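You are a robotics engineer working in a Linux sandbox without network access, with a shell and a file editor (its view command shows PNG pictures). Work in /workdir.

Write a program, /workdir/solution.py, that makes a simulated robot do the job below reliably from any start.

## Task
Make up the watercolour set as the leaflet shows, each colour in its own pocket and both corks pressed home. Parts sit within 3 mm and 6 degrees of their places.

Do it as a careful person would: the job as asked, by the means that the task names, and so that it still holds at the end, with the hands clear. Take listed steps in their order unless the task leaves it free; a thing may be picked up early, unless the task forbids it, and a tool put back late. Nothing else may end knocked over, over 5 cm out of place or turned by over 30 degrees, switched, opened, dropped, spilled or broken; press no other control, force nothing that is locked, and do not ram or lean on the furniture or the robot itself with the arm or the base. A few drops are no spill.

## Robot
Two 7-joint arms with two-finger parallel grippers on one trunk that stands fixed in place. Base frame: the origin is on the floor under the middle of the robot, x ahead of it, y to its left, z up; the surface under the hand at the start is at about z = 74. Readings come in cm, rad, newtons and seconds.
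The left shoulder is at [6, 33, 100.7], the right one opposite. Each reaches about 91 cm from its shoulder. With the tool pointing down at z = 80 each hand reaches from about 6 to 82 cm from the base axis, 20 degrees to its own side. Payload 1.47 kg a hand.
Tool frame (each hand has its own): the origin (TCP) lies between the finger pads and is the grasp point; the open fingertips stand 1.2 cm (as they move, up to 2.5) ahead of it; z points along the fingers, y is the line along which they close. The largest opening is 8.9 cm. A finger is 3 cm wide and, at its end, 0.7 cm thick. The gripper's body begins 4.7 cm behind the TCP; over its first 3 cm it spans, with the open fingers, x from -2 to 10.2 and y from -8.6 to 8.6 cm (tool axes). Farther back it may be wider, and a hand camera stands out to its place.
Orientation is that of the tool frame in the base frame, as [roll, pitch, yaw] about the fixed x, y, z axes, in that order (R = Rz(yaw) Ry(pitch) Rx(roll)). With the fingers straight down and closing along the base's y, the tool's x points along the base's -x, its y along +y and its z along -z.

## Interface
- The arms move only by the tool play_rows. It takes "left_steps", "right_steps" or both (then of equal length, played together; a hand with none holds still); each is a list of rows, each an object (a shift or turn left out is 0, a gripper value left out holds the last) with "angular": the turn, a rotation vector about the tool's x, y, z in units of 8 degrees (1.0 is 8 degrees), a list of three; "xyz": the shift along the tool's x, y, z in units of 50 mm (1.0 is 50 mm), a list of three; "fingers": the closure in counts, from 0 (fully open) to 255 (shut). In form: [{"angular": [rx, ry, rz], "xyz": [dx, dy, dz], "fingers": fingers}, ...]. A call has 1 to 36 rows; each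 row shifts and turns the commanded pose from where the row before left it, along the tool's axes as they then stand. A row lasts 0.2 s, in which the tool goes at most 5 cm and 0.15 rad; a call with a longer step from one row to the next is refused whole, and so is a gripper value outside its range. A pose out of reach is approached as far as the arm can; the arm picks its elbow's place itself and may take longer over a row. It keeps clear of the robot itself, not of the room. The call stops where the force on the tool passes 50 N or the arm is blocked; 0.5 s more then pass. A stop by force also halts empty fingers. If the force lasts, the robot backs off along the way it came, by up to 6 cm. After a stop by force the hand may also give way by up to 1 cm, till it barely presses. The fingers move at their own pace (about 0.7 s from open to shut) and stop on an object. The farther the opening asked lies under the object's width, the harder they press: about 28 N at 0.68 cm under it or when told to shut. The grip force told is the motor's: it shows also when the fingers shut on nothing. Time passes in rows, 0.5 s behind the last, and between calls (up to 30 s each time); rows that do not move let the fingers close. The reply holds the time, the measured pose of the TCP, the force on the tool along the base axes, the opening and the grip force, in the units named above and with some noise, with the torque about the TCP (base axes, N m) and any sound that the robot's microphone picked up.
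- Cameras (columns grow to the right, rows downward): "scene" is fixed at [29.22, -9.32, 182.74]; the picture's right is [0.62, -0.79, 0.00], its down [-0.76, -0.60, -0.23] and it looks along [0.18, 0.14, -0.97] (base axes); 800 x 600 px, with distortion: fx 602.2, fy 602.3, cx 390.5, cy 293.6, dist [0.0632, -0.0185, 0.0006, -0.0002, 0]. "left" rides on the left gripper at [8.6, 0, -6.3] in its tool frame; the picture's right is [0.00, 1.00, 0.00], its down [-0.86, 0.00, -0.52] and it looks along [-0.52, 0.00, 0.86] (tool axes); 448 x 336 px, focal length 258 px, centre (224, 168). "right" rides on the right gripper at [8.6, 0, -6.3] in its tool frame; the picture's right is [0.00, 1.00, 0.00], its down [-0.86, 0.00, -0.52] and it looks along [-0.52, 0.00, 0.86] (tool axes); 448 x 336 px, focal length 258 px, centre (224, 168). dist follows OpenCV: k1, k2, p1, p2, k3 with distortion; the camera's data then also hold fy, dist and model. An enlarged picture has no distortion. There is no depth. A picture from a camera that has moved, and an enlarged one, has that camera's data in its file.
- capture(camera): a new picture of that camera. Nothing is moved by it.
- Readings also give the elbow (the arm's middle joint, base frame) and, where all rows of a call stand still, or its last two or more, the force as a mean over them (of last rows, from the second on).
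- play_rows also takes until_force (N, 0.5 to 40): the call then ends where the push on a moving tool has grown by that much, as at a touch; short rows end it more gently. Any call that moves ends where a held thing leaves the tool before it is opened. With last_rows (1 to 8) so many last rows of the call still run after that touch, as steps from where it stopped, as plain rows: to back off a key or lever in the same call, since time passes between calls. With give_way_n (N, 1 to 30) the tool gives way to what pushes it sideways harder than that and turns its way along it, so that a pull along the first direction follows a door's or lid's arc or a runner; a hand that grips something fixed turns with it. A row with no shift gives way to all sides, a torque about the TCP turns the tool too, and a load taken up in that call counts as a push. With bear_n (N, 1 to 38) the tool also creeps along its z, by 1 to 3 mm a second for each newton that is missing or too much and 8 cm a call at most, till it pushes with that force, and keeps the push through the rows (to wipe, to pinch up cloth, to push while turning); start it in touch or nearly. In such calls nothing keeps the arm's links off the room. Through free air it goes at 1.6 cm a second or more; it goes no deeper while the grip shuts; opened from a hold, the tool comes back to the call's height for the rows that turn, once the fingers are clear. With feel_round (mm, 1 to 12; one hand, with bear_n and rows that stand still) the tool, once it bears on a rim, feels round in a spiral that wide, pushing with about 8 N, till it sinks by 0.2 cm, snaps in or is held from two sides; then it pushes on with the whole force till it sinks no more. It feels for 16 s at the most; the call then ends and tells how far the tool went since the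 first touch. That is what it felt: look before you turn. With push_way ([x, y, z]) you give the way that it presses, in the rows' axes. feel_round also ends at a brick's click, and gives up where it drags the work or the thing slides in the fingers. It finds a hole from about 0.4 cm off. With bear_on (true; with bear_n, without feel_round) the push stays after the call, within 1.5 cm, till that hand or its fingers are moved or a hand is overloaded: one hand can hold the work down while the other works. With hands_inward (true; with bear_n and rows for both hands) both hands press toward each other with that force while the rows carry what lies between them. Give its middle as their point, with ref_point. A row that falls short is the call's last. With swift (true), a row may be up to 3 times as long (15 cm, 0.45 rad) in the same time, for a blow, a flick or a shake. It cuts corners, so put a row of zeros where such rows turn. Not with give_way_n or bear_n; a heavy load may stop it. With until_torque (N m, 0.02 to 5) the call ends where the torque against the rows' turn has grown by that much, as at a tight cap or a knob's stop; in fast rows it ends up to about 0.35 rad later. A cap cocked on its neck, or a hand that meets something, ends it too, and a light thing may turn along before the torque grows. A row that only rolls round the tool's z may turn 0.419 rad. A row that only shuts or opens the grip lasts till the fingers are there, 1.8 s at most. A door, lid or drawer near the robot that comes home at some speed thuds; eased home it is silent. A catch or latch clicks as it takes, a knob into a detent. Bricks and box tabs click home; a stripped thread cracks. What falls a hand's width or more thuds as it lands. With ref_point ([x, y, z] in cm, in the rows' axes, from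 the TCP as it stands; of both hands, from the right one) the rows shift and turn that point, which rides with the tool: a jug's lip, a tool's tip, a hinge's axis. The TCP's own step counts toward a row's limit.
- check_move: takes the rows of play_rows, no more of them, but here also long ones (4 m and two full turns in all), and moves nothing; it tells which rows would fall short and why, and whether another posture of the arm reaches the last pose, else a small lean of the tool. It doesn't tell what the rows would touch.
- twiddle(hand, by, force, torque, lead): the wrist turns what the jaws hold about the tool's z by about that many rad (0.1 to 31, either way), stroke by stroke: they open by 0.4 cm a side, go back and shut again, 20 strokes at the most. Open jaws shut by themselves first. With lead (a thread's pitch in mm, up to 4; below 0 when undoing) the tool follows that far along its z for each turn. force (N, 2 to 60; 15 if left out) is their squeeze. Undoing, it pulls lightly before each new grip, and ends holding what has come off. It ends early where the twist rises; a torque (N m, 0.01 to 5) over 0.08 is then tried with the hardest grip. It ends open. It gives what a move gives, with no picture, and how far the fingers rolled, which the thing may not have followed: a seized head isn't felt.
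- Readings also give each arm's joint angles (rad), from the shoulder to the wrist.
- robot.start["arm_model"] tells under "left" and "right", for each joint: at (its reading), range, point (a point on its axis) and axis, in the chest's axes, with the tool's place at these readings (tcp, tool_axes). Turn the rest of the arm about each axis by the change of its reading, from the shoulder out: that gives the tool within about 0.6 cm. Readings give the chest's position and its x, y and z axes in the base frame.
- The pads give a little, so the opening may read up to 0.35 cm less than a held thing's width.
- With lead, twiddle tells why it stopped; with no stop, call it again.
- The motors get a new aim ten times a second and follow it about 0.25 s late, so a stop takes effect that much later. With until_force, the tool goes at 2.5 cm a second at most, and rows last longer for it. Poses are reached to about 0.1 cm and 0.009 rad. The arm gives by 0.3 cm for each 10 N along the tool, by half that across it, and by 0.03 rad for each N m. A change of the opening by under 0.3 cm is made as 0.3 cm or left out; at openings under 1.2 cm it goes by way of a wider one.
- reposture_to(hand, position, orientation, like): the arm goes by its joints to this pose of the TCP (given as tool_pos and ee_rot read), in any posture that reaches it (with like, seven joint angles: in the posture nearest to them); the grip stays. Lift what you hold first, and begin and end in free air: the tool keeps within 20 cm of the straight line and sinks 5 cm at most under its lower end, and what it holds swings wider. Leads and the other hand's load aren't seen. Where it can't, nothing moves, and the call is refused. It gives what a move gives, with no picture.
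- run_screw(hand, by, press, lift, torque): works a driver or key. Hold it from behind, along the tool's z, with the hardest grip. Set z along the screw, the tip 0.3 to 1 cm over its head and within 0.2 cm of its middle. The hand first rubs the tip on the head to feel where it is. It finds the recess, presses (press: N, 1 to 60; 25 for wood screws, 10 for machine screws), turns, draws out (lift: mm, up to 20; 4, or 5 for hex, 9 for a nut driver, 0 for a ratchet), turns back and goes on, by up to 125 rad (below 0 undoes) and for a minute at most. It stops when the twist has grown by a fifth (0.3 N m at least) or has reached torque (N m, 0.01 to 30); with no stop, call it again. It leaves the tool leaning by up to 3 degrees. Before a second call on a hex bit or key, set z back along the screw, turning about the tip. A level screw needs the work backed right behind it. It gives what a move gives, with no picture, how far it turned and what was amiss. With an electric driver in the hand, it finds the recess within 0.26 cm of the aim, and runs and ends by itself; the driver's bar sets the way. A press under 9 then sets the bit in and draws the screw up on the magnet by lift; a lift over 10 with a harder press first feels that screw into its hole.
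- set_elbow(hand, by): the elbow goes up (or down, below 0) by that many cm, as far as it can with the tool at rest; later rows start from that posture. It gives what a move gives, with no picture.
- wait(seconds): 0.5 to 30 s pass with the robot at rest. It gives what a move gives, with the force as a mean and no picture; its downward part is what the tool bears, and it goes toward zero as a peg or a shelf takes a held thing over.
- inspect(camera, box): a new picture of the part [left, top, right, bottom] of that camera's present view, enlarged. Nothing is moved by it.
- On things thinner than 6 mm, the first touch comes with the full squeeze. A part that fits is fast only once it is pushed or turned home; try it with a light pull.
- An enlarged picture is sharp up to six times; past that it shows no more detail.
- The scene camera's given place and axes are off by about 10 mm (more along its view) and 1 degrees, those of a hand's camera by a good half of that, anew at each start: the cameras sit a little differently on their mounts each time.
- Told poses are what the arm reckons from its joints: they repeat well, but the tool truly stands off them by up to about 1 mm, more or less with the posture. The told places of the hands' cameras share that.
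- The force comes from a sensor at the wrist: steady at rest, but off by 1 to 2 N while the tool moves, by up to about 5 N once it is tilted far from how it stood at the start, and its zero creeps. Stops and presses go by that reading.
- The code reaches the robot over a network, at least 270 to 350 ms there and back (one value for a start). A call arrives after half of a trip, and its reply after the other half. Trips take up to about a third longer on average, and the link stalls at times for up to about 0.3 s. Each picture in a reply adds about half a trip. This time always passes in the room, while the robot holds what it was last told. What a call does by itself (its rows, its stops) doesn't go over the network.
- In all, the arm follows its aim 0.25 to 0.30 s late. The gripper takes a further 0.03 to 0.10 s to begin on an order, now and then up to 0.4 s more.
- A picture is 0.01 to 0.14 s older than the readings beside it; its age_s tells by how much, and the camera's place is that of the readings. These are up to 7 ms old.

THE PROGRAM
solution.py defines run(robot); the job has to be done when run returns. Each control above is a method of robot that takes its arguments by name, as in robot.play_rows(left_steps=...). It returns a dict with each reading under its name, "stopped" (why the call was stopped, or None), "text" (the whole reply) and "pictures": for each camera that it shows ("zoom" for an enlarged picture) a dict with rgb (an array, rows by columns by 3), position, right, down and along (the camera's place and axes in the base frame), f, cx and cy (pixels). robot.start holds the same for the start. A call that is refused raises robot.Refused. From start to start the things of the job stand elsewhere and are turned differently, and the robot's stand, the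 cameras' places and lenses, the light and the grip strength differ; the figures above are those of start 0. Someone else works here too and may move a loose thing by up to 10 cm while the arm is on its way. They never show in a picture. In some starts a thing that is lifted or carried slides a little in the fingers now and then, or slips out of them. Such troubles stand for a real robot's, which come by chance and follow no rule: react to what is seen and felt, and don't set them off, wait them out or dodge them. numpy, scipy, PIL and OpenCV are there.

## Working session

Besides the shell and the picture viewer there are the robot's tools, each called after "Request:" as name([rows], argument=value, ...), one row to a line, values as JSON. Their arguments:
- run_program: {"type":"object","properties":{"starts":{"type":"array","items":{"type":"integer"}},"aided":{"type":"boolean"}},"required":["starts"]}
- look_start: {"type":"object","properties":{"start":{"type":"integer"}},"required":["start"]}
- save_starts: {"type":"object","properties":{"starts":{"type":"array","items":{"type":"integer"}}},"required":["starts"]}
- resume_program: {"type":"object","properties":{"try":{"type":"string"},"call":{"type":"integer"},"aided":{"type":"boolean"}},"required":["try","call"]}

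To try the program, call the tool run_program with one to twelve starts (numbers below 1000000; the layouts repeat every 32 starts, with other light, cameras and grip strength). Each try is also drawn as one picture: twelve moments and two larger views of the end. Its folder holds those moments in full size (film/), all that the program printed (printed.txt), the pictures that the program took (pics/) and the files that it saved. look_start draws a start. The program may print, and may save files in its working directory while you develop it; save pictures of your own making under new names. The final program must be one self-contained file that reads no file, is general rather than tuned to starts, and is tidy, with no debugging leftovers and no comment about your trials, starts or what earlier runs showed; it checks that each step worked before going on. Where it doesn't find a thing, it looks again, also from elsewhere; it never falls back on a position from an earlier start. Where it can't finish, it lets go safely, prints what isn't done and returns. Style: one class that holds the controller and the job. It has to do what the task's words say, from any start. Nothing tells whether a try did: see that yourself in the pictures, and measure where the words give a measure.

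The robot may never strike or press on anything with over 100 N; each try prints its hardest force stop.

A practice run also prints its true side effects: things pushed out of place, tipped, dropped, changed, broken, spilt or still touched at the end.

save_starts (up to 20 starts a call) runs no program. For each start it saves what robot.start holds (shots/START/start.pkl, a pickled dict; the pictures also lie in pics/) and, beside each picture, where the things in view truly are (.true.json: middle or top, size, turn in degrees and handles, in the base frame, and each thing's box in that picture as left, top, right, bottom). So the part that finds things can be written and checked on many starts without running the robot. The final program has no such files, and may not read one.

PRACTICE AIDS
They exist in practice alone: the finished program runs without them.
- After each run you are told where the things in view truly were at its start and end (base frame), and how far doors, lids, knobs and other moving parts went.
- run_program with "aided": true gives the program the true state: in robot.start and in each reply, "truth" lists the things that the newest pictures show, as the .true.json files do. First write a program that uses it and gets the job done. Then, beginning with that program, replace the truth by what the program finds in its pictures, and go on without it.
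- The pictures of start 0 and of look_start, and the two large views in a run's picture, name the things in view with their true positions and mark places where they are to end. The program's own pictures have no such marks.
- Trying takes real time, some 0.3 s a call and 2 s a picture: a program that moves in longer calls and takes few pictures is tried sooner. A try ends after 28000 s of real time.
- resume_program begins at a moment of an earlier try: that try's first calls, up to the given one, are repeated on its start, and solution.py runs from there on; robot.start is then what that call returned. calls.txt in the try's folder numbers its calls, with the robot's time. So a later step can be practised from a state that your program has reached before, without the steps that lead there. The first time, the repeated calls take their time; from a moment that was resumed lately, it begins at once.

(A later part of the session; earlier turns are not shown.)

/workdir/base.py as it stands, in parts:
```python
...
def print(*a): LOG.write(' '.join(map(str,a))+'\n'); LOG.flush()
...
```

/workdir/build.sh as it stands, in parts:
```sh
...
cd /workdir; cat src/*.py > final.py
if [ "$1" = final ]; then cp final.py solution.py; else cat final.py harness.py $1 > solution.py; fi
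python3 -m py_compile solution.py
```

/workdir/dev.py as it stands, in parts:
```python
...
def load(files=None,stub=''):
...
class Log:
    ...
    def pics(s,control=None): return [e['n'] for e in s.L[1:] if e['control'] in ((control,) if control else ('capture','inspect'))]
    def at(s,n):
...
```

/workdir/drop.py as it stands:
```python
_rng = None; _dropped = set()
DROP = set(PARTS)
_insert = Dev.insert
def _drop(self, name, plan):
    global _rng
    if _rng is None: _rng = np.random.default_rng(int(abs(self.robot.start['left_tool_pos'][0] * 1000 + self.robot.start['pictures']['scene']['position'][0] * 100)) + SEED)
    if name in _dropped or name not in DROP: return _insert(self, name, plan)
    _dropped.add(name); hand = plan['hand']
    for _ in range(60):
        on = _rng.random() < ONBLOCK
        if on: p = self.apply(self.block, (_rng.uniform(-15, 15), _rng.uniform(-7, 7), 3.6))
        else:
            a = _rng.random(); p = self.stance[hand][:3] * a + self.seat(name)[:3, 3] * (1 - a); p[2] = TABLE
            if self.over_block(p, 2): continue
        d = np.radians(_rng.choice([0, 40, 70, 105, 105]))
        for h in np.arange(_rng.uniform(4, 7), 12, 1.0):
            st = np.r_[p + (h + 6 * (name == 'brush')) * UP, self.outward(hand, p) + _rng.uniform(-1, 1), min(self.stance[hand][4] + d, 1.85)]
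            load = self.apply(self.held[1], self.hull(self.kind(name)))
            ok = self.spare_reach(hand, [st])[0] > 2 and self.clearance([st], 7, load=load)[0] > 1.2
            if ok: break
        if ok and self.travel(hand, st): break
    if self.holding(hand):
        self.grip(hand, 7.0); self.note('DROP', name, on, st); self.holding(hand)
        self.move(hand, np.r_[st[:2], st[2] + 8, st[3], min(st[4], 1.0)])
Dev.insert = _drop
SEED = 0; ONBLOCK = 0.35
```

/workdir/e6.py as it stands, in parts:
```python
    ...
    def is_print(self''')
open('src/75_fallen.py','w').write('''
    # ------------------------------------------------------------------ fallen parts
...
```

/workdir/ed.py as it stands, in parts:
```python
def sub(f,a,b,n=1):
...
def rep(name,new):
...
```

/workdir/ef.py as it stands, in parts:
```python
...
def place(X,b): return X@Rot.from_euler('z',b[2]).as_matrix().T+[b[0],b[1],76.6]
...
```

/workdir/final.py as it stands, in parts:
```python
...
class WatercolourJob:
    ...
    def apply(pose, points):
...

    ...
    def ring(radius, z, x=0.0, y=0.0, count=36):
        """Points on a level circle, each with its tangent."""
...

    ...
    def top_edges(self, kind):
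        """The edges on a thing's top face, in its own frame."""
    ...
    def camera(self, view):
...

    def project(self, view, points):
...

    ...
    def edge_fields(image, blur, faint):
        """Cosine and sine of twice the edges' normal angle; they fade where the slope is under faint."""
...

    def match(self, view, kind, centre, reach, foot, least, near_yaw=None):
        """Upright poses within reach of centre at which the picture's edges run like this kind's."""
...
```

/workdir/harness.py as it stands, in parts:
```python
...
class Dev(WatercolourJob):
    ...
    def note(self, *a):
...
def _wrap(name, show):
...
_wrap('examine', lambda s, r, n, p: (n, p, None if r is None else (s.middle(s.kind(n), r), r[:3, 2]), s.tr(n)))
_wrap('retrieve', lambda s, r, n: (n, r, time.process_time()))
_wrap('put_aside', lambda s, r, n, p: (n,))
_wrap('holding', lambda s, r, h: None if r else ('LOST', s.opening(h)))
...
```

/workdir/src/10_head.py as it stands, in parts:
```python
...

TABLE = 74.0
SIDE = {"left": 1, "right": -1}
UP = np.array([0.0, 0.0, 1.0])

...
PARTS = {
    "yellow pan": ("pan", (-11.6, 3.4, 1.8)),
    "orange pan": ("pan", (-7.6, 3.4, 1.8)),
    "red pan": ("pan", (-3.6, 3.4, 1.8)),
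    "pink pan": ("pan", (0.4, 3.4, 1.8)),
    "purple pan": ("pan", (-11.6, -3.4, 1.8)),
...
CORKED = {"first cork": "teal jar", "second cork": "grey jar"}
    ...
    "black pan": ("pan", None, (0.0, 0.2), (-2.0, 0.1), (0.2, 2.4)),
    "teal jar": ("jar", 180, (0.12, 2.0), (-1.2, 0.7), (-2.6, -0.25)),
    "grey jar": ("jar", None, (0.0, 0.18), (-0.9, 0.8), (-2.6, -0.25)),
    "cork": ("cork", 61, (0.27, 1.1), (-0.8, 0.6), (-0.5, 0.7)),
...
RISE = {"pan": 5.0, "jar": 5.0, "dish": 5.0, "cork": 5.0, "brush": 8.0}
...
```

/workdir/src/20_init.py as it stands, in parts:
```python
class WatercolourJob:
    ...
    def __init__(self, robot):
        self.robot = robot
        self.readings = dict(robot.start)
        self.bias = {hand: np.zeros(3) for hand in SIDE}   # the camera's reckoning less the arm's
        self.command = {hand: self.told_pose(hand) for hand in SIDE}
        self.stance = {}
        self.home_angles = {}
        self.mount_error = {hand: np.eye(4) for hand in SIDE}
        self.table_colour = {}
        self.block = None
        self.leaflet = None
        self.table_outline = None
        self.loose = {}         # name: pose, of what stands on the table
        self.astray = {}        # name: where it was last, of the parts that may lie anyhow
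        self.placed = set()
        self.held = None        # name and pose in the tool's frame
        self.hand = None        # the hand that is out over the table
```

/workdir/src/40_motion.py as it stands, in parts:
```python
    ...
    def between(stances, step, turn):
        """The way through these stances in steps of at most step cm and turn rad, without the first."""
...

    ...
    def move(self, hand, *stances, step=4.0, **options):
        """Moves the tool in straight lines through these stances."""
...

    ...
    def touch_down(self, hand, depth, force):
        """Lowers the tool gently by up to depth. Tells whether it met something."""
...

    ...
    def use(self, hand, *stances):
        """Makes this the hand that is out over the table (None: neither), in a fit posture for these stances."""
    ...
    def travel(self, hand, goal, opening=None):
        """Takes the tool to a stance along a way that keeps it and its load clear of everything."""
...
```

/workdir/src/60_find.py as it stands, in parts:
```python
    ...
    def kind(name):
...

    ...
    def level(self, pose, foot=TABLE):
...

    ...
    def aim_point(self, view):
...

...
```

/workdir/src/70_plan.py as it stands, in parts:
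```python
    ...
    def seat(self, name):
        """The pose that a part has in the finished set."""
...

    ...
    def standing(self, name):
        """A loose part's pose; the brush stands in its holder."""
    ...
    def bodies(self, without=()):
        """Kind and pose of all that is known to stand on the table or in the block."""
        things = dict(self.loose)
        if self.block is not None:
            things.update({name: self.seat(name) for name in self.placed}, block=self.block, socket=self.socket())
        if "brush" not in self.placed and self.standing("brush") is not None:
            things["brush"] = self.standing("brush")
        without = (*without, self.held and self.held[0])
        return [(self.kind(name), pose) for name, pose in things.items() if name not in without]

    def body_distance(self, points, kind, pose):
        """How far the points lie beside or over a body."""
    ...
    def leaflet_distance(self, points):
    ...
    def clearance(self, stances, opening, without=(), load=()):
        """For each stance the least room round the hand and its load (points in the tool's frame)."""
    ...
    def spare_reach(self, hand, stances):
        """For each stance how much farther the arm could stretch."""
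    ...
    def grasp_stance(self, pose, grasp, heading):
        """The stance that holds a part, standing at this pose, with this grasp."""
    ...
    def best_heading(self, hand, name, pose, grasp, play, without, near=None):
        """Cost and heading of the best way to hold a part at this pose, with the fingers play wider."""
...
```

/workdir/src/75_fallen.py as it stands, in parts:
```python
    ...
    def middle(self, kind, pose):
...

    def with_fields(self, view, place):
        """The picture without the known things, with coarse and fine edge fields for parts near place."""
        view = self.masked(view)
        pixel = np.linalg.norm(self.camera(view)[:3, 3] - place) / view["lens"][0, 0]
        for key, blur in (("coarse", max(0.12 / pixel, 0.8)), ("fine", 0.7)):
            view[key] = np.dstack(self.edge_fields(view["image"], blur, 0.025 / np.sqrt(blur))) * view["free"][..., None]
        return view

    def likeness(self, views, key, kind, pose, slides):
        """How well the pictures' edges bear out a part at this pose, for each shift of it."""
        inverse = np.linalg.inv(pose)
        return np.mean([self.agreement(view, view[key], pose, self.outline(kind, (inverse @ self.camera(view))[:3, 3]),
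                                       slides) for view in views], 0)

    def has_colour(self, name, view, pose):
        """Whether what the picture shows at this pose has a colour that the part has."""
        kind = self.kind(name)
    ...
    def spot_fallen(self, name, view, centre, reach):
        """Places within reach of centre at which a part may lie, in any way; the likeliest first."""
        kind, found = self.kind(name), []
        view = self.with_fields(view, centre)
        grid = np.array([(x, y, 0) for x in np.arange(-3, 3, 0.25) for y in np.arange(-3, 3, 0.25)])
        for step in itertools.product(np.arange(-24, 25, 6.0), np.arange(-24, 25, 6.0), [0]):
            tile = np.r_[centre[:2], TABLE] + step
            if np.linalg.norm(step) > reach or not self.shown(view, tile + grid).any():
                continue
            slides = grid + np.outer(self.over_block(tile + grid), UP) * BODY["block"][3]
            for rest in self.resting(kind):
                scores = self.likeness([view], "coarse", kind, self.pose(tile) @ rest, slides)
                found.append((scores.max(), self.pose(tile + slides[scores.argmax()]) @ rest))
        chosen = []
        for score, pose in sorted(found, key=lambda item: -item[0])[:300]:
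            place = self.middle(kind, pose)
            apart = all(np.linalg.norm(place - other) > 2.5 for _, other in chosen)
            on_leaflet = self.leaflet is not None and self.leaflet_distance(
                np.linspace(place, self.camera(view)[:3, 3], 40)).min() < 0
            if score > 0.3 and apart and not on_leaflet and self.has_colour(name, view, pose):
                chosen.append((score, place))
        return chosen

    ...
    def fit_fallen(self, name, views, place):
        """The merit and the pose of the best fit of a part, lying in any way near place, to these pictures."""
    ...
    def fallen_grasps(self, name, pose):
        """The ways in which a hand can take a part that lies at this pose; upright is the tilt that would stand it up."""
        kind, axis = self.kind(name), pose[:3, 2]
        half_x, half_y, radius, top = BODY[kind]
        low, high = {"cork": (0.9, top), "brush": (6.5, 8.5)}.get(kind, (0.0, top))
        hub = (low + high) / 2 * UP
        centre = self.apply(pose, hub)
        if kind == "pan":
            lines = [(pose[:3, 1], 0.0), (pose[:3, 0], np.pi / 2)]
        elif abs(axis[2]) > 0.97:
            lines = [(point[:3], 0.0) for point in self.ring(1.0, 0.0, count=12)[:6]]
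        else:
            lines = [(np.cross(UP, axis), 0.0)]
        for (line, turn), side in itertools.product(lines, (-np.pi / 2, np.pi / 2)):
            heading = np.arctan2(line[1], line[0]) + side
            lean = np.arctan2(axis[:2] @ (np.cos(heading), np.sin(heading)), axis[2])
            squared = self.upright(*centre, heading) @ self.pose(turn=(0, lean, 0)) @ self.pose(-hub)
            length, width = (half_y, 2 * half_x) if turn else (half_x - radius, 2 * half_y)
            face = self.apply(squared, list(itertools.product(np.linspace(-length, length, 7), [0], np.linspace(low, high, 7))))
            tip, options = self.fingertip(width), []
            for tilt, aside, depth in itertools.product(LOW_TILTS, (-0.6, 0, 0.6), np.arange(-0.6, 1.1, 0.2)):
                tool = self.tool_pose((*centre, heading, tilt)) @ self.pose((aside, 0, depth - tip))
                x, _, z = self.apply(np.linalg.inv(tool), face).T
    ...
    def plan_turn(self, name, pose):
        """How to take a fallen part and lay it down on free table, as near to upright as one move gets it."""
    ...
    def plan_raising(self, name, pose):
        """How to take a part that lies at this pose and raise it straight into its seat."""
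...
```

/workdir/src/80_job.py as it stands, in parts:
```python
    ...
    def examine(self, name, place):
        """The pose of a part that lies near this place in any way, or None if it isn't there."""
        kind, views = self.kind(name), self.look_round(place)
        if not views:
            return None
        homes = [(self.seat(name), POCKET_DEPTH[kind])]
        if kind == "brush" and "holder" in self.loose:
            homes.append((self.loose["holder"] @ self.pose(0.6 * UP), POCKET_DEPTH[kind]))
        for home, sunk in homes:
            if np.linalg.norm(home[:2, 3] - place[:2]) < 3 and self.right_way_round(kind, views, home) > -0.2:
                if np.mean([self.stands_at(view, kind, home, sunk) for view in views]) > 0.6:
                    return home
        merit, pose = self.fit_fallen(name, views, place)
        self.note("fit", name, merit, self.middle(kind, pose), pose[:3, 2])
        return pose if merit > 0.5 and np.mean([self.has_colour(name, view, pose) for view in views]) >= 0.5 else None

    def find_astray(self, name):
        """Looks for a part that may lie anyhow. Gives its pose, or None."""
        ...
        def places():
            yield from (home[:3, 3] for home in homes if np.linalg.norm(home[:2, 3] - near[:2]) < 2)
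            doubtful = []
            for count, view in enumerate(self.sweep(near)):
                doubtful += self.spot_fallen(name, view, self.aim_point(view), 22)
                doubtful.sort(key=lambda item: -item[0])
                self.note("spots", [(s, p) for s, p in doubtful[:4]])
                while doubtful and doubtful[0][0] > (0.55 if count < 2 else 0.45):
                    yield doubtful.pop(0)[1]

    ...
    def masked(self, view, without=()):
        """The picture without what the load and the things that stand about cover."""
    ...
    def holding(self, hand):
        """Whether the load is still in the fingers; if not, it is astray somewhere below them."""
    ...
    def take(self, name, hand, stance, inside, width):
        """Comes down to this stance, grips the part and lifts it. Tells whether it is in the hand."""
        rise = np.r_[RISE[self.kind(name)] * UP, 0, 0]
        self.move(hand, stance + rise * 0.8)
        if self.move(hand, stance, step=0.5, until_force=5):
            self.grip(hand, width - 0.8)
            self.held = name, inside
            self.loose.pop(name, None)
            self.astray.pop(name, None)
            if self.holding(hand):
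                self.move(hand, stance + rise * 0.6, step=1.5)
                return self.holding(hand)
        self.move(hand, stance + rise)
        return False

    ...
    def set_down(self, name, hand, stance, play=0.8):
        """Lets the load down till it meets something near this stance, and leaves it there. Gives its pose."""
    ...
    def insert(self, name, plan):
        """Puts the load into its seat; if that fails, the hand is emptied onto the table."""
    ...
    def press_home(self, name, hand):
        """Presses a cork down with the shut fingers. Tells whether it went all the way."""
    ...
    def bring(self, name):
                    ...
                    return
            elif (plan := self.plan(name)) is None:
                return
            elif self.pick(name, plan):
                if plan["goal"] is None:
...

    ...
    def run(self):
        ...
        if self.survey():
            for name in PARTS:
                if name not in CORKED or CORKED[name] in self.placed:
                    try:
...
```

```bash
cd /workdir && cat > e52.py <<'E'
from ed import *
sub('10','"teal jar": ("jar", 180, (0.12, 2.0), (-1.2, 0.7)','"teal jar": ("jar", 180, (0.12, 2.0), (-1.2, 0.9)')
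sub('10','"grey jar": ("jar", None, (0.0, 0.18), (-0.9, 0.8)','"grey jar": ("jar", None, (0.0, 0.2), (-0.9, 0.6)')
rep('with_fields','''
    def with_fields(self, view, place):
        """The picture without the known things, with coarse and fine edge fields for parts near place.

        The block's own edges count for less, so that an empty pocket doesn't pass for a part.
        """
        view = self.masked(view)
        pixel = np.linalg.norm(self.camera(view)[:3, 3] - place) / view["lens"][0, 0]
        weight, edges = view["free"].astype(np.float32), self.top_edges("block")
        ends = [self.project(view, self.apply(self.block, edges[:, :3] + k * edges[:, 3:])) for k in (-0.3, 0.3)]
        lines = np.clip(np.stack(ends, 1), -4000, 4000).round().astype(np.int32)
        weight *= cv2.polylines(np.ones_like(weight), list(lines), False, 0.4, max(2, round(0.3 / pixel)))
        for key, blur in (("coarse", max(0.12 / pixel, 0.8)), ("fine", 0.7)):
            view[key] = np.dstack(self.edge_fields(view["image"], blur, 0.025 / np.sqrt(blur))) * weight[..., None]
        return view
''')
sub('75','''            if score > 0.3 and apart and not on_leaflet and self.has_colour(name, view, pose):''','''            if score > 0.3 and apart and place[0] > TABLE_EDGE and not on_leaflet and self.has_colour(name, view, pose):''')
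sub('10','TABLE = 74.0\n','TABLE = 74.0\nTABLE_EDGE = 30.0       # the table begins about so far ahead\n')
sub('80','''                doubtful += self.spot_fallen(name, view, self.aim_point(view), 22)
                doubtful.sort(key=lambda item: -item[0])
''','''                doubtful += self.spot_fallen(name, view, self.aim_point(view), 22)
                doubtful.sort(key=lambda item: 0.006 * np.linalg.norm((item[1] - near)[:2]) - item[0])
''')
E
python3 e52.py && cat > t42.py <<'E'
from dev import *
import re,sys
m=load()
for run in sys.argv[1:]:
    G=Log(run,m);seen=set()
    for l in open(f'runs/{run}/out.txt'):
        r=re.match(r'\[(\d+) \d+s\] +examine (.*?) \[(.*?)\] (.*?) ?(T\[.*)?$',l)
        if not r: continue
        n=int(r[1]);name=r[2];place=np.array(r[3].split(),float);key=(name,*place.round(0))
        if key in seen: continue
        seen.add(key)
        ns=[k for k in G.pics() if k<=n][-4:];J,_=G.at(ns[-1]);V=[G.at(k)[1] for k in ns]
        V=[v for v in V if np.linalg.norm(J.project(v,place[None])[0]-(224,168))<12]
        if not V: continue
        mer,P=J.fit_fallen(name,V,place);kind=J.kind(name)
        t=[t for v in V for t in v['truth'] if name.split()[-1 if kind=='cork' else 0] in t['name'] and np.linalg.norm(np.array(t['centre'][:2])-place[:2])<4]
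        if mer>0.4 or t: print(n,name,len(V),'%.2f'%mer,J.middle(kind,P),P[:3,2],'col',np.mean([J.has_colour(name,v,P) for v in V]),'T',t and (t[-1]['centre'],t[-1]['tilt']))
E
(python3 t42.py 014_start0 > /tmp/a.txt & python3 t42.py 014_start2 > /tmp/b.txt; wait); cut -c1-150 /tmp/a.txt /tmp/b.txt; grep -h -o "table[^}]*" shots/0/pics/*scene.true.json | head -3
```

```text
66 yellow pan 3 0.67 [47.92 -8.41 77.36] [0. 0. 1.] col 1.0 T ([48.0, -8.4, 77.5], 0)
85 yellow pan 4 0.19 [ 40.57 -31.63  74.9 ] [-0.  0.  1.] col 1.0 T ([40.8, -31.8, 78.9], 0)
90 yellow pan 1 0.52 [ 46.51 -13.94  79.68] [-0.19  0.98 -0.03] col 1.0 T []
132 yellow pan 2 0.42 [ 49.6  -18.08  75.78] [-0.   -0.03 -1.  ] col 1.0 T []
138 yellow pan 2 0.61 [ 40.94 -31.62  75.7 ] [-0.93  0.35 -0.09] col 1.0 T ([40.8, -31.8, 78.9], 0)
156 yellow pan 3 0.74 [ 43.38 -36.1   75.3 ] [ 0.66 -0.75 -0.  ] col 1.0 T ([43.4, -36.2, 75.3], 90)
174 yellow pan 3 0.74 [ 45.69 -36.36  74.9 ] [-0.  0. -1.] col 1.0 T ([45.6, -36.4, 74.9], 180)
192 yellow pan 4 0.67 [ 44.33 -36.56  75.3 ] [ 1.   -0.04 -0.  ] col 1.0 T ([44.3, -36.6, 75.3], 90)
311 orange pan 4 0.61 [ 58.71 -24.62  75.8 ] [ 0.75 -0.66  0.  ] col 1.0 T ([58.8, -24.7, 75.8], 90)
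327 orange pan 2 0.65 [ 45.2 -33.5  75.8] [ 0.88 -0.47  0.  ] col 1.0 T ([45.1, -33.6, 75.8], 90)
345 orange pan 4 0.73 [ 44.   -33.09  74.9 ] [0. 0. 1.] col 1.0 T ([44.0, -33.2, 74.9], 0)
382 red pan 3 0.71 [ 49.31 -20.35  77.48] [0. 0. 1.] col 1.0 T ([49.3, -20.4, 77.5], 0)
398 red pan 2 0.81 [ 45.18 -33.55  74.9 ] [0. 0. 1.] col 1.0 T ([45.1, -33.6, 74.9], 0)
436 pink pan 4 0.59 [66.23 -3.99 74.9 ] [ 0.  0. -1.] col 1.0 T ([66.2, -4.0, 74.9], 180)
607 pink pan 4 0.76 [ 44.53 -33.32  75.3 ] [-0.92  0.39  0.  ] col 1.0 T ([44.5, -33.3, 75.3], 90)
668 black pan 2 0.79 [60.17 10.38 75.3 ] [-0.66  0.75  0.  ] col 1.0 T ([60.3, 10.4, 75.3], 90)
687 black pan 4 0.70 [52.19 23.63 74.9 ] [ 0. -0.  1.] col 1.0 T ([52.2, 23.6, 74.9], 0)
723 teal jar 4 0.60 [45.47 -6.96 78.5 ] [0. 0. 1.] col 0.75 T ([45.6, -7.0, 78.6], 0)
745 teal jar 4 0.69 [ 51.83 -36.6   76.  ] [ 0.  0. -1.] col 1.0 T ([51.7, -36.6, 76.0], 180)
775 teal jar 3 0.74 [ 41.74 -37.53  75.9 ] [-0.99  0.13  0.  ] col 1.0 T ([41.7, -37.6, 75.9], 90)
809 teal jar 4 0.72 [ 42.76 -36.73  76.  ] [0. 0. 1.] col 1.0 T ([42.7, -36.7, 76.0], 0)
986 first cork 4 0.76 [66.85 -5.42 75.05] [0. 0. 1.] col 1.0 T ([66.8, -5.4, 75.0], 0)
1025 dish 4 0.76 [ 56.45 -16.18  77.69] [0. 0. 1.] col 1.0 T ([56.4, -16.2, 77.5], 0)
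1046 dish 3 0.47 [50.42 36.39 76.6 ] [-1.  0.  0.] col 1.0 T []
1109 brush 3 0.67 [ 38.15 -10.97  74.6 ] [-0.39 -0.92  0.  ] col 1.0 T ([38.2, -10.9, 74.6], 90)
64 yellow pan 4 0.71 [56.22 19.25 74.9 ] [ 0. -0.  1.] col 1.0 T ([56.4, 19.3, 74.9], 0)
```

```bash
cd /workdir && cat > e53.py <<'E'
from ed import *
sub('80','''        if not views:
            return None
        homes''','''        if len(views) < 2:
            return None
        homes''')
sub('75','''        low, high = {"cork": (0.9, top), "brush": (6.5, 8.5)}.get(kind, (0.0, top))
        hub = (low + high) / 2 * UP
        centre = self.apply(pose, hub)
        if kind == "pan":''','''        spans = {"cork": [(0.9, top)], "brush": [(6.5, 8.5), (4.0, 6.0), (1.0, 3.0)]}.get(kind, [(0.0, top)])
        if kind == "pan":''')
sub('75','''        for (line, turn), side in itertools.product(lines, (-np.pi / 2, np.pi / 2)):
''','''        for (low, high), (line, turn), side in itertools.product(spans, lines, (-np.pi / 2, np.pi / 2)):
            hub = (low + high) / 2 * UP
            centre = self.apply(pose, hub)
''')
s=open('src/75_fallen.py').read()
s+='''
    def plan_drag(self, name, pose):
        """Hand, stance and shift that draw a part toward more room with the shut fingertips on its top, or None."""
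        hull, plans = self.apply(pose, self.hull(self.kind(name))), []
        top = self.pose(np.r_[hull.mean(0)[:2], hull[:, 2].max()])

        def room(shift):
            distances = [self.body_distance(hull + shift, *body).min() for body in self.bodies((name,))]
            if self.leaflet is not None:
                distances.append(self.leaflet_distance(hull + shift).min())
            return np.minimum(distances, 3.0)

        for hand, tilt in itertools.product(SIDE, np.radians(np.arange(0, 49, 12))):
            grasp = {"turn": None, "tilt": tilt, "height": 0.0, "ahead": 1.3 * (tilt > 0), "width": 0.0}
            cost, heading = self.best_heading(hand, name, top, grasp, 0.0, (name,))
            stance = self.grasp_stance(top, grasp, heading)
            for shift in self.ring(3.5, 0.0, count=16)[:, :3] if cost < np.inf else ():
                way = self.between([stance, stance + np.r_[shift, 0, 0]], 1.0, 1.0)
                free = (room(shift / 3) > np.minimum(room(0), 0.3) - 0.15).all() and hull[:, 0].min() + shift[0] > TABLE_EDGE + 3
                if free and self.clearance(way, 0.0, (name,)).min() > 0.1 and self.spare_reach(hand, way).min() > 0:
                    plans.append((cost + 5 * tilt ** 2 - 3 * room(shift).sum() + 0.3 * shift[0], hand, stance, shift))
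        return min(plans, key=lambda plan: plan[0])[1:] if plans else None
'''
open('src/75_fallen.py','w').write(s)
sub('20','''        self.placed = set()
''','''        self.lying = {}         # name: pose, of those that were found but couldn't be taken
        self.misses = dict.fromkeys(PARTS, 0)       # grips in a row that came to nothing
        self.placed = set()
''')
sub('70','things = dict(self.loose)','things = {**self.loose, **self.lying}')
sub('80','''        self.move(hand, stance + rise * 0.8)
        if self.move''','''        self.misses[name] += 1
        self.move(hand, stance + rise * 0.8)
        if self.move''')
sub('80','''            if self.holding(hand):
                self.move(hand, stance + rise * 0.6, step=1.5)
''','''            if self.holding(hand):
                self.misses[name] = 0
                self.move(hand, stance + rise * 0.6, step=1.5)
''')
rep('retrieve','''
    def drag(self, name, pose):
        """Draws a part that can't be gripped where it is toward more room. Tells whether that was done."""
        plan, lift = self.plan_drag(name, pose), np.r_[4 * UP, 0, 0]
        self.note("drag plan", plan)
        if plan is not None:
            hand, stance, shift = plan
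            self.use(hand, stance)
            if self.travel(hand, stance + lift, 0.0) and self.move(hand, stance + lift / 4, step=1.0):
                if self.touch_down(hand, 2.0, 2.5):
                    self.shift(hand, shift, step=0.4, until_force=15)
                self.shift(hand, lift[:3], step=1.0)
                self.loose.pop(name, None)
                self.misses[name], self.astray[name] = 0, self.middle(self.kind(name), pose) + shift
                return True
        if name not in self.loose:
            self.lying[name] = pose
        return False

    def retrieve(self, name):
        """Finds a part that is astray and gets it one move nearer to standing. Tells whether there is hope."""
        self.lying.pop(name, None)
        kind, pose = self.kind(name), self.find_astray(name)
        if pose is None:
            return False
        self.astray[name] = self.middle(kind, pose)
        upright = pose[2, 2] > 0.99
        if upright and np.linalg.norm((pose - self.seat(name))[:3, 3]) < 0.2:
            if kind != "cork" or self.press_home(name, self.hand):
                del self.astray[name]
                self.placed.add(name)
            return True
        if upright and pose[2, 3] < TABLE + (0.9 if kind == "brush" else 0.3):
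            del self.astray[name]
            if kind != "brush":
                self.loose[name] = self.level(pose)
            return True
        plan = (kind == "brush" and self.plan_raising(name, pose)) or self.plan_turn(name, pose)
        self.note("turn plan", plan)
        if plan is None or self.misses[name] > 1:
            return self.drag(name, pose)
        hand, stance, goal = plan["hand"], plan["stance"], plan["goal"]
        end = self.grasp_stance(self.seat(name), plan["grasp"], plan["put_heading"]) if goal is None else goal
        self.use(hand, stance, end)
        self.lying[name] = pose
        arrived = self.travel(hand, stance + np.r_[RISE[kind] * UP, 0, 0], plan["width"] + plan["play"])
        del self.lying[name]
        if arrived and self.take(name, hand, stance, plan["inside"], plan["width"]):
            if goal is None:
                self.insert(name, plan)
            elif (pose := self.set_down(name, hand, goal, 2.0)) is not None:
                self.astray[name] = self.middle(kind, pose)
        return True
''')
sub('80','''            elif (plan := self.plan(name)) is None:
                return
''','''            elif (plan := self.plan(name)) is None or self.misses[name] > 2:
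                if name == "brush" or not self.drag(name, self.standing(name)):
                    return
''')
sub('80','''            for name in PARTS:
                if name not in CORKED or''','''            for name in (*PARTS, *PARTS):       # what failed gets a second turn
                if name not in CORKED or''')
sub('drop.py','''    if name in _dropped or name not in DROP: return''','''    global DROP
    if DROP is None: DROP = set(_rng.choice([n for n in PARTS if 'pan' in n], NPAN, replace=False)) | set(_rng.choice([n for n in PARTS if 'pan' not in n], NOTHER, replace=False)); self.note('DROPS', DROP)
    if name in _dropped or name not in DROP: return''')
sub('drop.py','DROP = set(PARTS)','DROP = None; NPAN = 2; NOTHER = 3')
sub('harness.py',"_wrap('put_aside'","_wrap('drag', lambda s, r, n, p: (n, r))\n_wrap('put_aside'")
E
python3 e53.py && ./build.sh drop.py && cat > t43.py <<'E'
from dev import *
m=load()
G=Log('014_start0',m);J,_=G.at([k for k in G.pics() if k<=1109][-1])
P=J.pose((38.15,-10.97,74.6))@J.upright(0,0,0,np.arctan2(-.92,-.39))@J.pose(turn=(0,np.pi/2,0))@J.pose((0,0,-6.3))
for f in (J.plan_raising,J.plan_turn,J.plan_drag):
    t0=time.time();p=f('brush',P);print('%.1f'%(time.time()-t0),p if not isinstance(p,dict) else {k:v for k,v in p.items() if k!='inside'})
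E
python3 t43.py
```

```text
0.2 None
1.6 {'cost': np.float64(18.03848602863464), 'hand': 'left', 'stance': array([40.02, -6.56, 76.72, -1.97, -0.05]), 'upright': np.float64(1.5184364492350666), 'width': 1.2, 'play': 2.0, 'goal': array([38.92, 12.9 , 76.72, -2.24, -0.05])}
0.2 ('left', array([ 38.77, -11.47,  77.88,  -0.68,   0.21]), array([-1.34, -3.23,  0.  ]))
```

Request:
run_program(starts=[25,28,30,3])

```text
start 25: the program ran to its end; ended at 1612 s after 655 calls; force stops 0; side effects: none; picture: runs/015_start25/film.png
truly, at the start (base frame, cm): beech paint block middle [62.2, 3.9, 76.1], turned -96.0 degrees; yellow paint pan middle [57.6, 26.1, 74.9], turned -113.0 degrees; orange paint pan middle [42.8, 40.3, 74.9], turned -96.0 degrees; red paint pan middle [74.3, 5.9, 74.9], turned 85.0 degrees; pink paint pan middle [67.5, 55.6, 74.9], turned 105.0 degrees; purple paint pan middle [41.5, 12.1, 74.9], turned 168.0 degrees; blue paint pan middle [44.4, 33.8, 74.9], turned -174.0 degrees; green paint pan middle [45.9, 26.2, 74.9], turned 61.0 degrees; black paint pan middle [50.9, 50.0, 74.9], turned 123.0 degrees; teal water jar middle [76.0, -13.3, 76.0], turned -111.0 degrees; grey water jar middle [71.6, -22.2, 76.0], turned 136.0 degrees; mixing dish middle [45.3, -7.7, 74.9], turned 38.0 degrees; wash brush middle [60.6, -17.9, 80.9], turned -95.0 degrees; cork stopper middle [52.4, -30.0, 75.0], turned -139.0 degrees; cork stopper middle [62.5, -27.6, 75.0], turned 2.0 degrees; drilled brush block middle [60.6, -17.9, 75.5], turned -95.0 degrees
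truly, at the end (base frame, cm): beech paint block middle [59.9, 6.6, 76.1], turned -107.0 degrees; yellow paint pan middle [66.5, 16.7, 76.7], turned -107.0 degrees; orange paint pan middle [65.3, 12.8, 76.7], turned 73.0 degrees; red paint pan middle [64.2, 9.0, 76.7], turned 73.0 degrees; pink paint pan middle [63.0, 5.2, 76.7], turned -107.0 degrees; purple paint pan middle [60.0, 18.7, 76.7], turned -107.0 degrees; blue paint pan middle [58.8, 14.8, 76.7], turned 73.0 degrees; green paint pan middle [57.7, 10.9, 76.7], turned -107.0 degrees; black paint pan middle [56.6, 7.2, 76.7], turned -107.0 degrees; teal water jar middle [61.8, 0.2, 77.8], turned 121.0 degrees; grey water jar middle [60.0, -5.6, 77.8], turned 178.0 degrees; mixing dish middle [54.6, 1.5, 76.7], turned 40.0 degrees; wash brush middle [58.7, -2.8, 77.9], turned -81.0 degrees; cork stopper middle [61.8, 0.2, 80.0], turned -125.0 degrees; cork stopper middle [60.0, -5.6, 80.0], turned 24.0 degrees

start 28: the program ran to its end; ended at 1209 s after 504 calls; force stops 0; side effects: none; picture: runs/015_start28/film.png
truly, at the start (base frame, cm): beech paint block middle [60.0, -1.4, 76.1], turned -87.0 degrees; yellow paint pan middle [78.3, 14.1, 74.9], turned 171.0 degrees; orange paint pan middle [61.2, 38.9, 74.9], turned 146.0 degrees; red paint pan middle [47.3, 20.4, 74.9], turned -69.0 degrees; pink paint pan middle [48.2, 50.6, 74.9], turned 125.0 degrees; purple paint pan middle [71.8, -5.0, 74.9], turned -126.0 degrees; blue paint pan middle [53.4, 39.3, 74.9], turned 74.0 degrees; green paint pan middle [41.4, 21.2, 74.9], turned 4.0 degrees; black paint pan middle [61.5, 17.8, 74.9], turned -130.0 degrees; teal water jar middle [67.1, -27.1, 76.0], turned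 -156.0 degrees; grey water jar middle [42.6, 2.5, 76.0], turned 119.0 degrees; mixing dish middle [46.4, -5.8, 74.9], turned 44.0 degrees; wash brush middle [73.7, -16.5, 80.9], turned -60.0 degrees; cork stopper middle [41.7, -34.7, 75.0], turned 43.0 degrees; cork stopper middle [65.2, -36.9, 75.0], turned 170.0 degrees; drilled brush block middle [73.7, -16.5, 75.5], turned -60.0 degrees
truly, at the end (base frame, cm): beech paint block middle [60.0, -1.4, 76.1], turned -87.0 degrees; yellow paint pan middle [62.9, 10.3, 76.7], turned 93.0 degrees; orange paint pan middle [63.0, 6.3, 76.7], turned 93.0 degrees; red paint pan middle [63.3, 2.3, 76.7], turned -87.0 degrees; pink paint pan middle [63.5, -1.7, 76.7], turned 93.0 degrees; purple paint pan middle [56.1, 10.0, 76.7], turned -87.0 degrees; blue paint pan middle [56.3, 6.0, 76.7], turned -87.0 degrees; green paint pan middle [56.4, 2.0, 76.7], turned -87.0 degrees; black paint pan middle [56.7, -2.0, 76.7], turned 92.0 degrees; teal water jar middle [63.9, -6.7, 77.8], turned -143.0 degrees; grey water jar middle [64.3, -12.8, 77.8], turned -147.0 degrees; mixing dish middle [56.8, -7.9, 76.7], turned 67.0 degrees; wash brush middle [57.1, -13.9, 82.1], turned -53.0 degrees; cork stopper middle [64.3, -12.8, 80.0], turned 22.0 degrees; cork stopper middle [63.9, -6.7, 80.0], turned -163.0 degrees

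start 30: the program ran to its end; ended at 1366 s after 584 calls; force stops 0; side effects: none; picture: runs/015_start30/film.png
truly, at the start (base frame, cm): beech paint block middle [67.7, -9.8, 76.1], turned -93.0 degrees; yellow paint pan middle [53.2, -7.0, 74.9], turned -44.0 degrees; orange paint pan middle [62.4, 9.6, 74.9], turned -108.0 degrees; red paint pan middle [67.8, 30.0, 74.9], turned -151.0 degrees; pink paint pan middle [62.4, 15.5, 74.9], turned -94.0 degrees; purple paint pan middle [53.9, -14.9, 74.9], turned 154.0 degrees; blue paint pan middle [45.4, -13.5, 74.9], turned -1.0 degrees; green paint pan middle [77.2, 36.3, 74.9], turned 141.0 degrees; black paint pan middle [59.7, 29.2, 74.9], turned -93.0 degrees; teal water jar middle [81.9, -27.5, 76.0], turned -170.0 degrees; grey water jar middle [53.5, -24.4, 76.0], turned -17.0 degrees; mixing dish middle [72.5, -59.3, 74.9], turned 86.0 degrees; wash brush middle [61.6, -33.5, 80.9], turned -53.0 degrees; cork stopper middle [79.0, -16.6, 75.0], turned -168.0 degrees; cork stopper middle [52.2, -36.8, 75.0], turned -164.0 degrees; drilled brush block middle [61.6, -33.5, 75.5], turned -53.0 degrees
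truly, at the end (base frame, cm): beech paint block middle [67.7, -9.8, 76.1], turned -93.0 degrees; yellow paint pan middle [71.7, 1.6, 76.7], turned 87.0 degrees; orange paint pan middle [71.6, -2.4, 76.7], turned -93.0 degrees; red paint pan middle [71.3, -6.4, 76.7], turned -93.0 degrees; pink paint pan middle [71.1, -10.4, 76.7], turned -93.0 degrees; purple paint pan middle [65.0, 2.0, 76.7], turned 87.0 degrees; blue paint pan middle [64.7, -2.0, 76.7], turned 87.0 degrees; green paint pan middle [64.5, -6.0, 76.7], turned 87.0 degrees; black paint pan middle [64.3, -10.0, 76.7], turned -93.0 degrees; teal water jar middle [71.1, -15.5, 77.8], turned -90.0 degrees; grey water jar middle [70.7, -21.5, 77.8], turned 153.0 degrees; mixing dish middle [63.8, -15.9, 76.7], turned 154.0 degrees; wash brush middle [63.5, -22.0, 82.1], turned -42.0 degrees; cork stopper middle [70.7, -21.5, 80.0], turned -171.0 degrees; cork stopper middle [71.1, -15.5, 80.0], turned 7.0 degrees; drilled brush block middle [61.6, -33.5, 75.5], turned -53.0 degrees

start 3: the program ran to its end; ended at 1320 s after 541 calls; force stops 0; side effects: none; picture: runs/015_start3/film.png
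truly, at the start (base frame, cm): beech paint block middle [46.9, -7.3, 76.1], turned -94.0 degrees; yellow paint pan middle [58.1, 39.5, 74.9], turned -65.0 degrees; orange paint pan middle [62.3, 2.1, 74.9], turned 164.0 degrees; red paint pan middle [60.5, 18.0, 74.9], turned 165.0 degrees; pink paint pan middle [42.5, 16.7, 74.9], turned -26.0 degrees; purple paint pan middle [74.0, 22.1, 74.9], turned -54.0 degrees; blue paint pan middle [54.8, 18.1, 74.9], turned -80.0 degrees; green paint pan middle [73.5, 5.3, 74.9], turned 135.0 degrees; black paint pan middle [47.9, 26.7, 74.9], turned 34.0 degrees; teal water jar middle [52.0, -46.8, 76.0], turned 17.0 degrees; grey water jar middle [75.0, -13.6, 76.0], turned 141.0 degrees; mixing dish middle [71.9, -44.8, 74.9], turned -166.0 degrees; wash brush middle [68.9, -28.8, 80.9], turned -86.0 degrees; cork stopper middle [45.2, -27.4, 75.0], turned 79.0 degrees; cork stopper middle [54.8, -29.8, 75.0], turned 45.0 degrees; drilled brush block middle [68.9, -28.8, 75.5], turned -86.0 degrees
truly, at the end (base frame, cm): beech paint block middle [46.9, -7.3, 76.1], turned -94.0 degrees; yellow paint pan middle [51.1, 4.0, 76.7], turned -94.0 degrees; orange paint pan middle [50.9, 0.0, 76.7], turned -94.0 degrees; red paint pan middle [50.6, -4.0, 76.7], turned -94.0 degrees; pink paint pan middle [50.3, -8.0, 76.7], turned -94.0 degrees; purple paint pan middle [44.3, 4.5, 76.7], turned -94.0 degrees; blue paint pan middle [44.1, 0.5, 76.7], turned -94.0 degrees; green paint pan middle [43.8, -3.5, 76.7], turned 86.0 degrees; black paint pan middle [43.5, -7.5, 76.7], turned -94.0 degrees; teal water jar middle [50.1, -13.1, 77.8], turned 88.0 degrees; grey water jar middle [44.8, -3.7, 79.5], turned 141.0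 degrees; mixing dish middle [42.8, -13.5, 76.7], turned -95.0 degrees; wash brush middle [42.4, -19.5, 82.1], turned 61.0 degrees; cork stopper middle [45.2, -27.4, 75.0], turned 79.0 degrees; cork stopper middle [50.1, -13.1, 80.0], turned 66.0 degrees; drilled brush block middle [68.9, -28.8, 75.5], turned -86.0 degrees
Not done: grey jar, second cork
```

```bash
cd /workdir && cat > ds.sh <<'E'
#!/bin/bash
# drop-test summary
for r in "$@"; do echo "== $r"; grep -E "DROP|FAILED|LOST|STOP|REFUSED|search|put_aside|Error|examine|drag |take .* False|insert .* False|plan None|locate_(load|block) False|reposture" runs/$r/out.txt | sed -E 's/ +/ /g; s/ [0-9]+s\]/]/' | cut -c1-${W:-150}; done
E
chmod +x ds.sh; ./ds.sh 015_start25 015_start3
```

```text
== 015_start25
[50] DROPS {np.str_('red pan'), np.str_('grey jar'), np.str_('brush'), np.str_('black pan'), np.str_('teal jar')}
[80] DROP red pan False [72.15 6.09 80.79 -0.29 1.01]
[81] holding LOST 3.37
[94] examine red pan [76.4 4.56 74.9 ] ([75.82 4.84 74.82] [ 0.19 -0.07 0.98]) 
[113] examine red pan [69.28 34.66 75.3 ] ([69.15 34.74 74.9 ] [0. 0. 1.]) 
[201] DROP black pan False [54.95 26.6 78.94 -0.25 1.22]
[202] holding LOST 4.40
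[203] reposture -0.63
[215] examine black pan [56.21 25.94 75.3 ] ([56.14 26.1 75.3 ] [-0.98 0.19 0. ]) 
[238] examine black pan [42.52 9.71 75.3 ] ([42.36 9.75 74.9 ] [0. 0. 1.]) 
[261] DROP teal jar False [ 73.83 -11.65 84.61 -0.48 1.43]
[262] holding LOST 4.59
[275] examine teal jar [ 69.88 -10.14 76. ] ([ 70.09 -10.22 76. ] [ 0. 0. -1.]) 
[278] reposture 0.06
[299] examine teal jar [42.48 2.36 75.9 ] ([42.6 2.61 75.9 ] [0.55 0.83 0. ]) 
[321] examine teal jar [44.45 5.6 76. ] ([44.49 5.56 76. ] [0. 0. 1.]) 
[348] DROP grey jar False [ 71.35 -22.08 81.13 0.95 1.22]
[349] holding LOST 4.59
[360] examine grey jar [ 69.98 -24.72 76. ] ([ 69.98 -24.6 76. ] [ 0. 0. -1.]) 
[383] examine grey jar [43.5 7.41 75.9 ] ([43.08 6.95 75.9 ] [ 0.66 -0.75 0. ]) 
[403] examine grey jar [44.51 8.55 76. ] ([44.47 8.63 76. ] [0. 0. 1.]) 
[480] DROP brush True [68.42 13.15 87.91 1.19 1.22]
[481] holding LOST 1.96
[495] examine brush [77.98 22.86 74.6 ] ([77.89 23.06 74.6 ] [ 0.38 -0.93 0. ]) 
[500] STOP play_rows stopped in row 4 (left hand): the held thing left the tool; the commanded pose is now the measured one
[501] holding LOST 2.00
[501] take brush False 2.00
[513] examine brush [77.41 24.44 74.6 ] ([77.94 23.31 74.6 ] [ 0.38 -0.93 0. ]) 
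[533] examine brush [65.57 35.84 74.6 ] ([65.46 35.88 74.6 ] [ 0.24 -0.97 0. ]) 
[533] reposture 0.05
[572] locate_block False <62.29 3.82 73.93 y-95.4 t0.1> 
[574] search_block True <59.98 6.63 74.00 y-106.3 t0.0>
[607] put_aside brush
[607] insert brush False 
[618] examine brush [ 60.52 -17.91 74. ] None 
[628] examine brush [ 51.34 -11.44 74.6 ] ([ 51.63 -11.36 74.6 ] [-0.91 -0.41 0. ]) 
[642] holding LOST 2.00
[642] insert brush False 
[642] reposture -1.07
[652] examine brush [52.82 -4.4 75.66] ([52.82 -4.38 81.96] [0. 0. 1.]) 
== 015_start3
[50] DROPS {np.str_('dish'), np.str_('orange pan'), np.str_('brush'), np.str_('grey jar'), np.str_('blue pan')}
[66] DROP orange pan True [51.53 -4.35 82.81 -0.09 0.7 ]
[67] holding LOST 4.41
[78] examine orange pan [56.85 -4.82 75.3 ] ([56.8 -5.03 75.3 ] [ 0.98 -0.19 0. ]) 
[100] examine orange pan [61.23 -0.54 75.8 ] ([61.56 -0.79 74.9 ] [0. 0. 1.]) 
[121] search red pan True
[170] STOP play_rows stopped in row 19 (left hand): the arm was blocked; the commanded pose is now the measured one
[170] travel FAILED left [ 47.88 -10.53 87.59 -0.81 1.83] [ 47.48 -10.39 87.61 -0.82 1.81] (0.22 1.32 0.66 2.01 -0.46 -1.65 -0.63)
[171] STOP play_rows stopped in row 3 (left hand): the arm was blocked; the commanded pose is now the measured one
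[171] travel FAILED left [50.24 -2.18 87.9 -0.96 1.85] [ 47.57 -10.09 88.05 -0.82 1.8 ] (0.21 1.30 0.66 2.03 -0.47 -1.64 -0.62)
[172] travel FAILED left [51.77 6.33 88.12 0.01 1.85] [50.49 0.86 88.04 -0.28 1.84] (-0.26 2.05 1.26 2.12 -0.83 -1.65 -1.60)
[174] DROP blue pan True [42.92 -0.7 88.22 -0.88 1.85]
[175] holding LOST 4.41
[176] reposture -1.32
[189] examine blue pan [46.44 -9.78 78.4 ] ([46.48 -9.78 77.88] [ 0.17 -0.99 0. ]) 
[211] examine blue pan [61.68 5.63 74.9 ] ([61.68 5.67 74.9 ] [0. 0. 1.]) 
[281] DROP grey jar True [42.87 -7.05 88.05 0.89 1.85]
[282] holding LOST 4.60
[283] reposture -0.27
[299] examine grey jar [44.76 -3.73 78.5 ] None 
[307] examine grey jar [ 35.71 -14.41 75.9 ] None 
[315] examine grey jar [30.21 -3.16 75.9 ] None 
[336] examine grey jar [35.73 2.89 75.9 ] None 
[368] DROP dish False [ 69.84 -42.81 79.6 0.15 0. ]
[369] holding LOST 6.00
[380] examine dish [ 69.71 -42.85 74.95] ([ 69.96 -42.81 75.15] [0. 0. 1.]) 
[402] DROP brush False [ 62.04 -26.45 85.73 0.37 0.7 ]
[403] holding LOST 1.99
[414] examine brush [ 58.84 -27.82 74.6 ] ([ 58.67 -27.95 74.6 ] [-0.92 -0.38 0. ]) 
[434] examine brush [ 58.35 -31.07 74.6 ] ([ 58.31 -30.99 74.6 ] [-0.01 -1. 0. ]) 
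[481] examine grey jar [44.79 -3.81 78.5 ] None 
[489] examine grey jar [32.28 -3.68 75.9 ] None 
[503] reposture -0.02
[507] examine grey jar [ 35.66 -16.85 75.9 ] None 
[520] examine grey jar [35.76 2.96 75.9 ] None 
[528] examine grey jar [30.76 11.96 75.9 ] None 
[536] examine grey jar [44.76 6.71 78.5 ] None 
```

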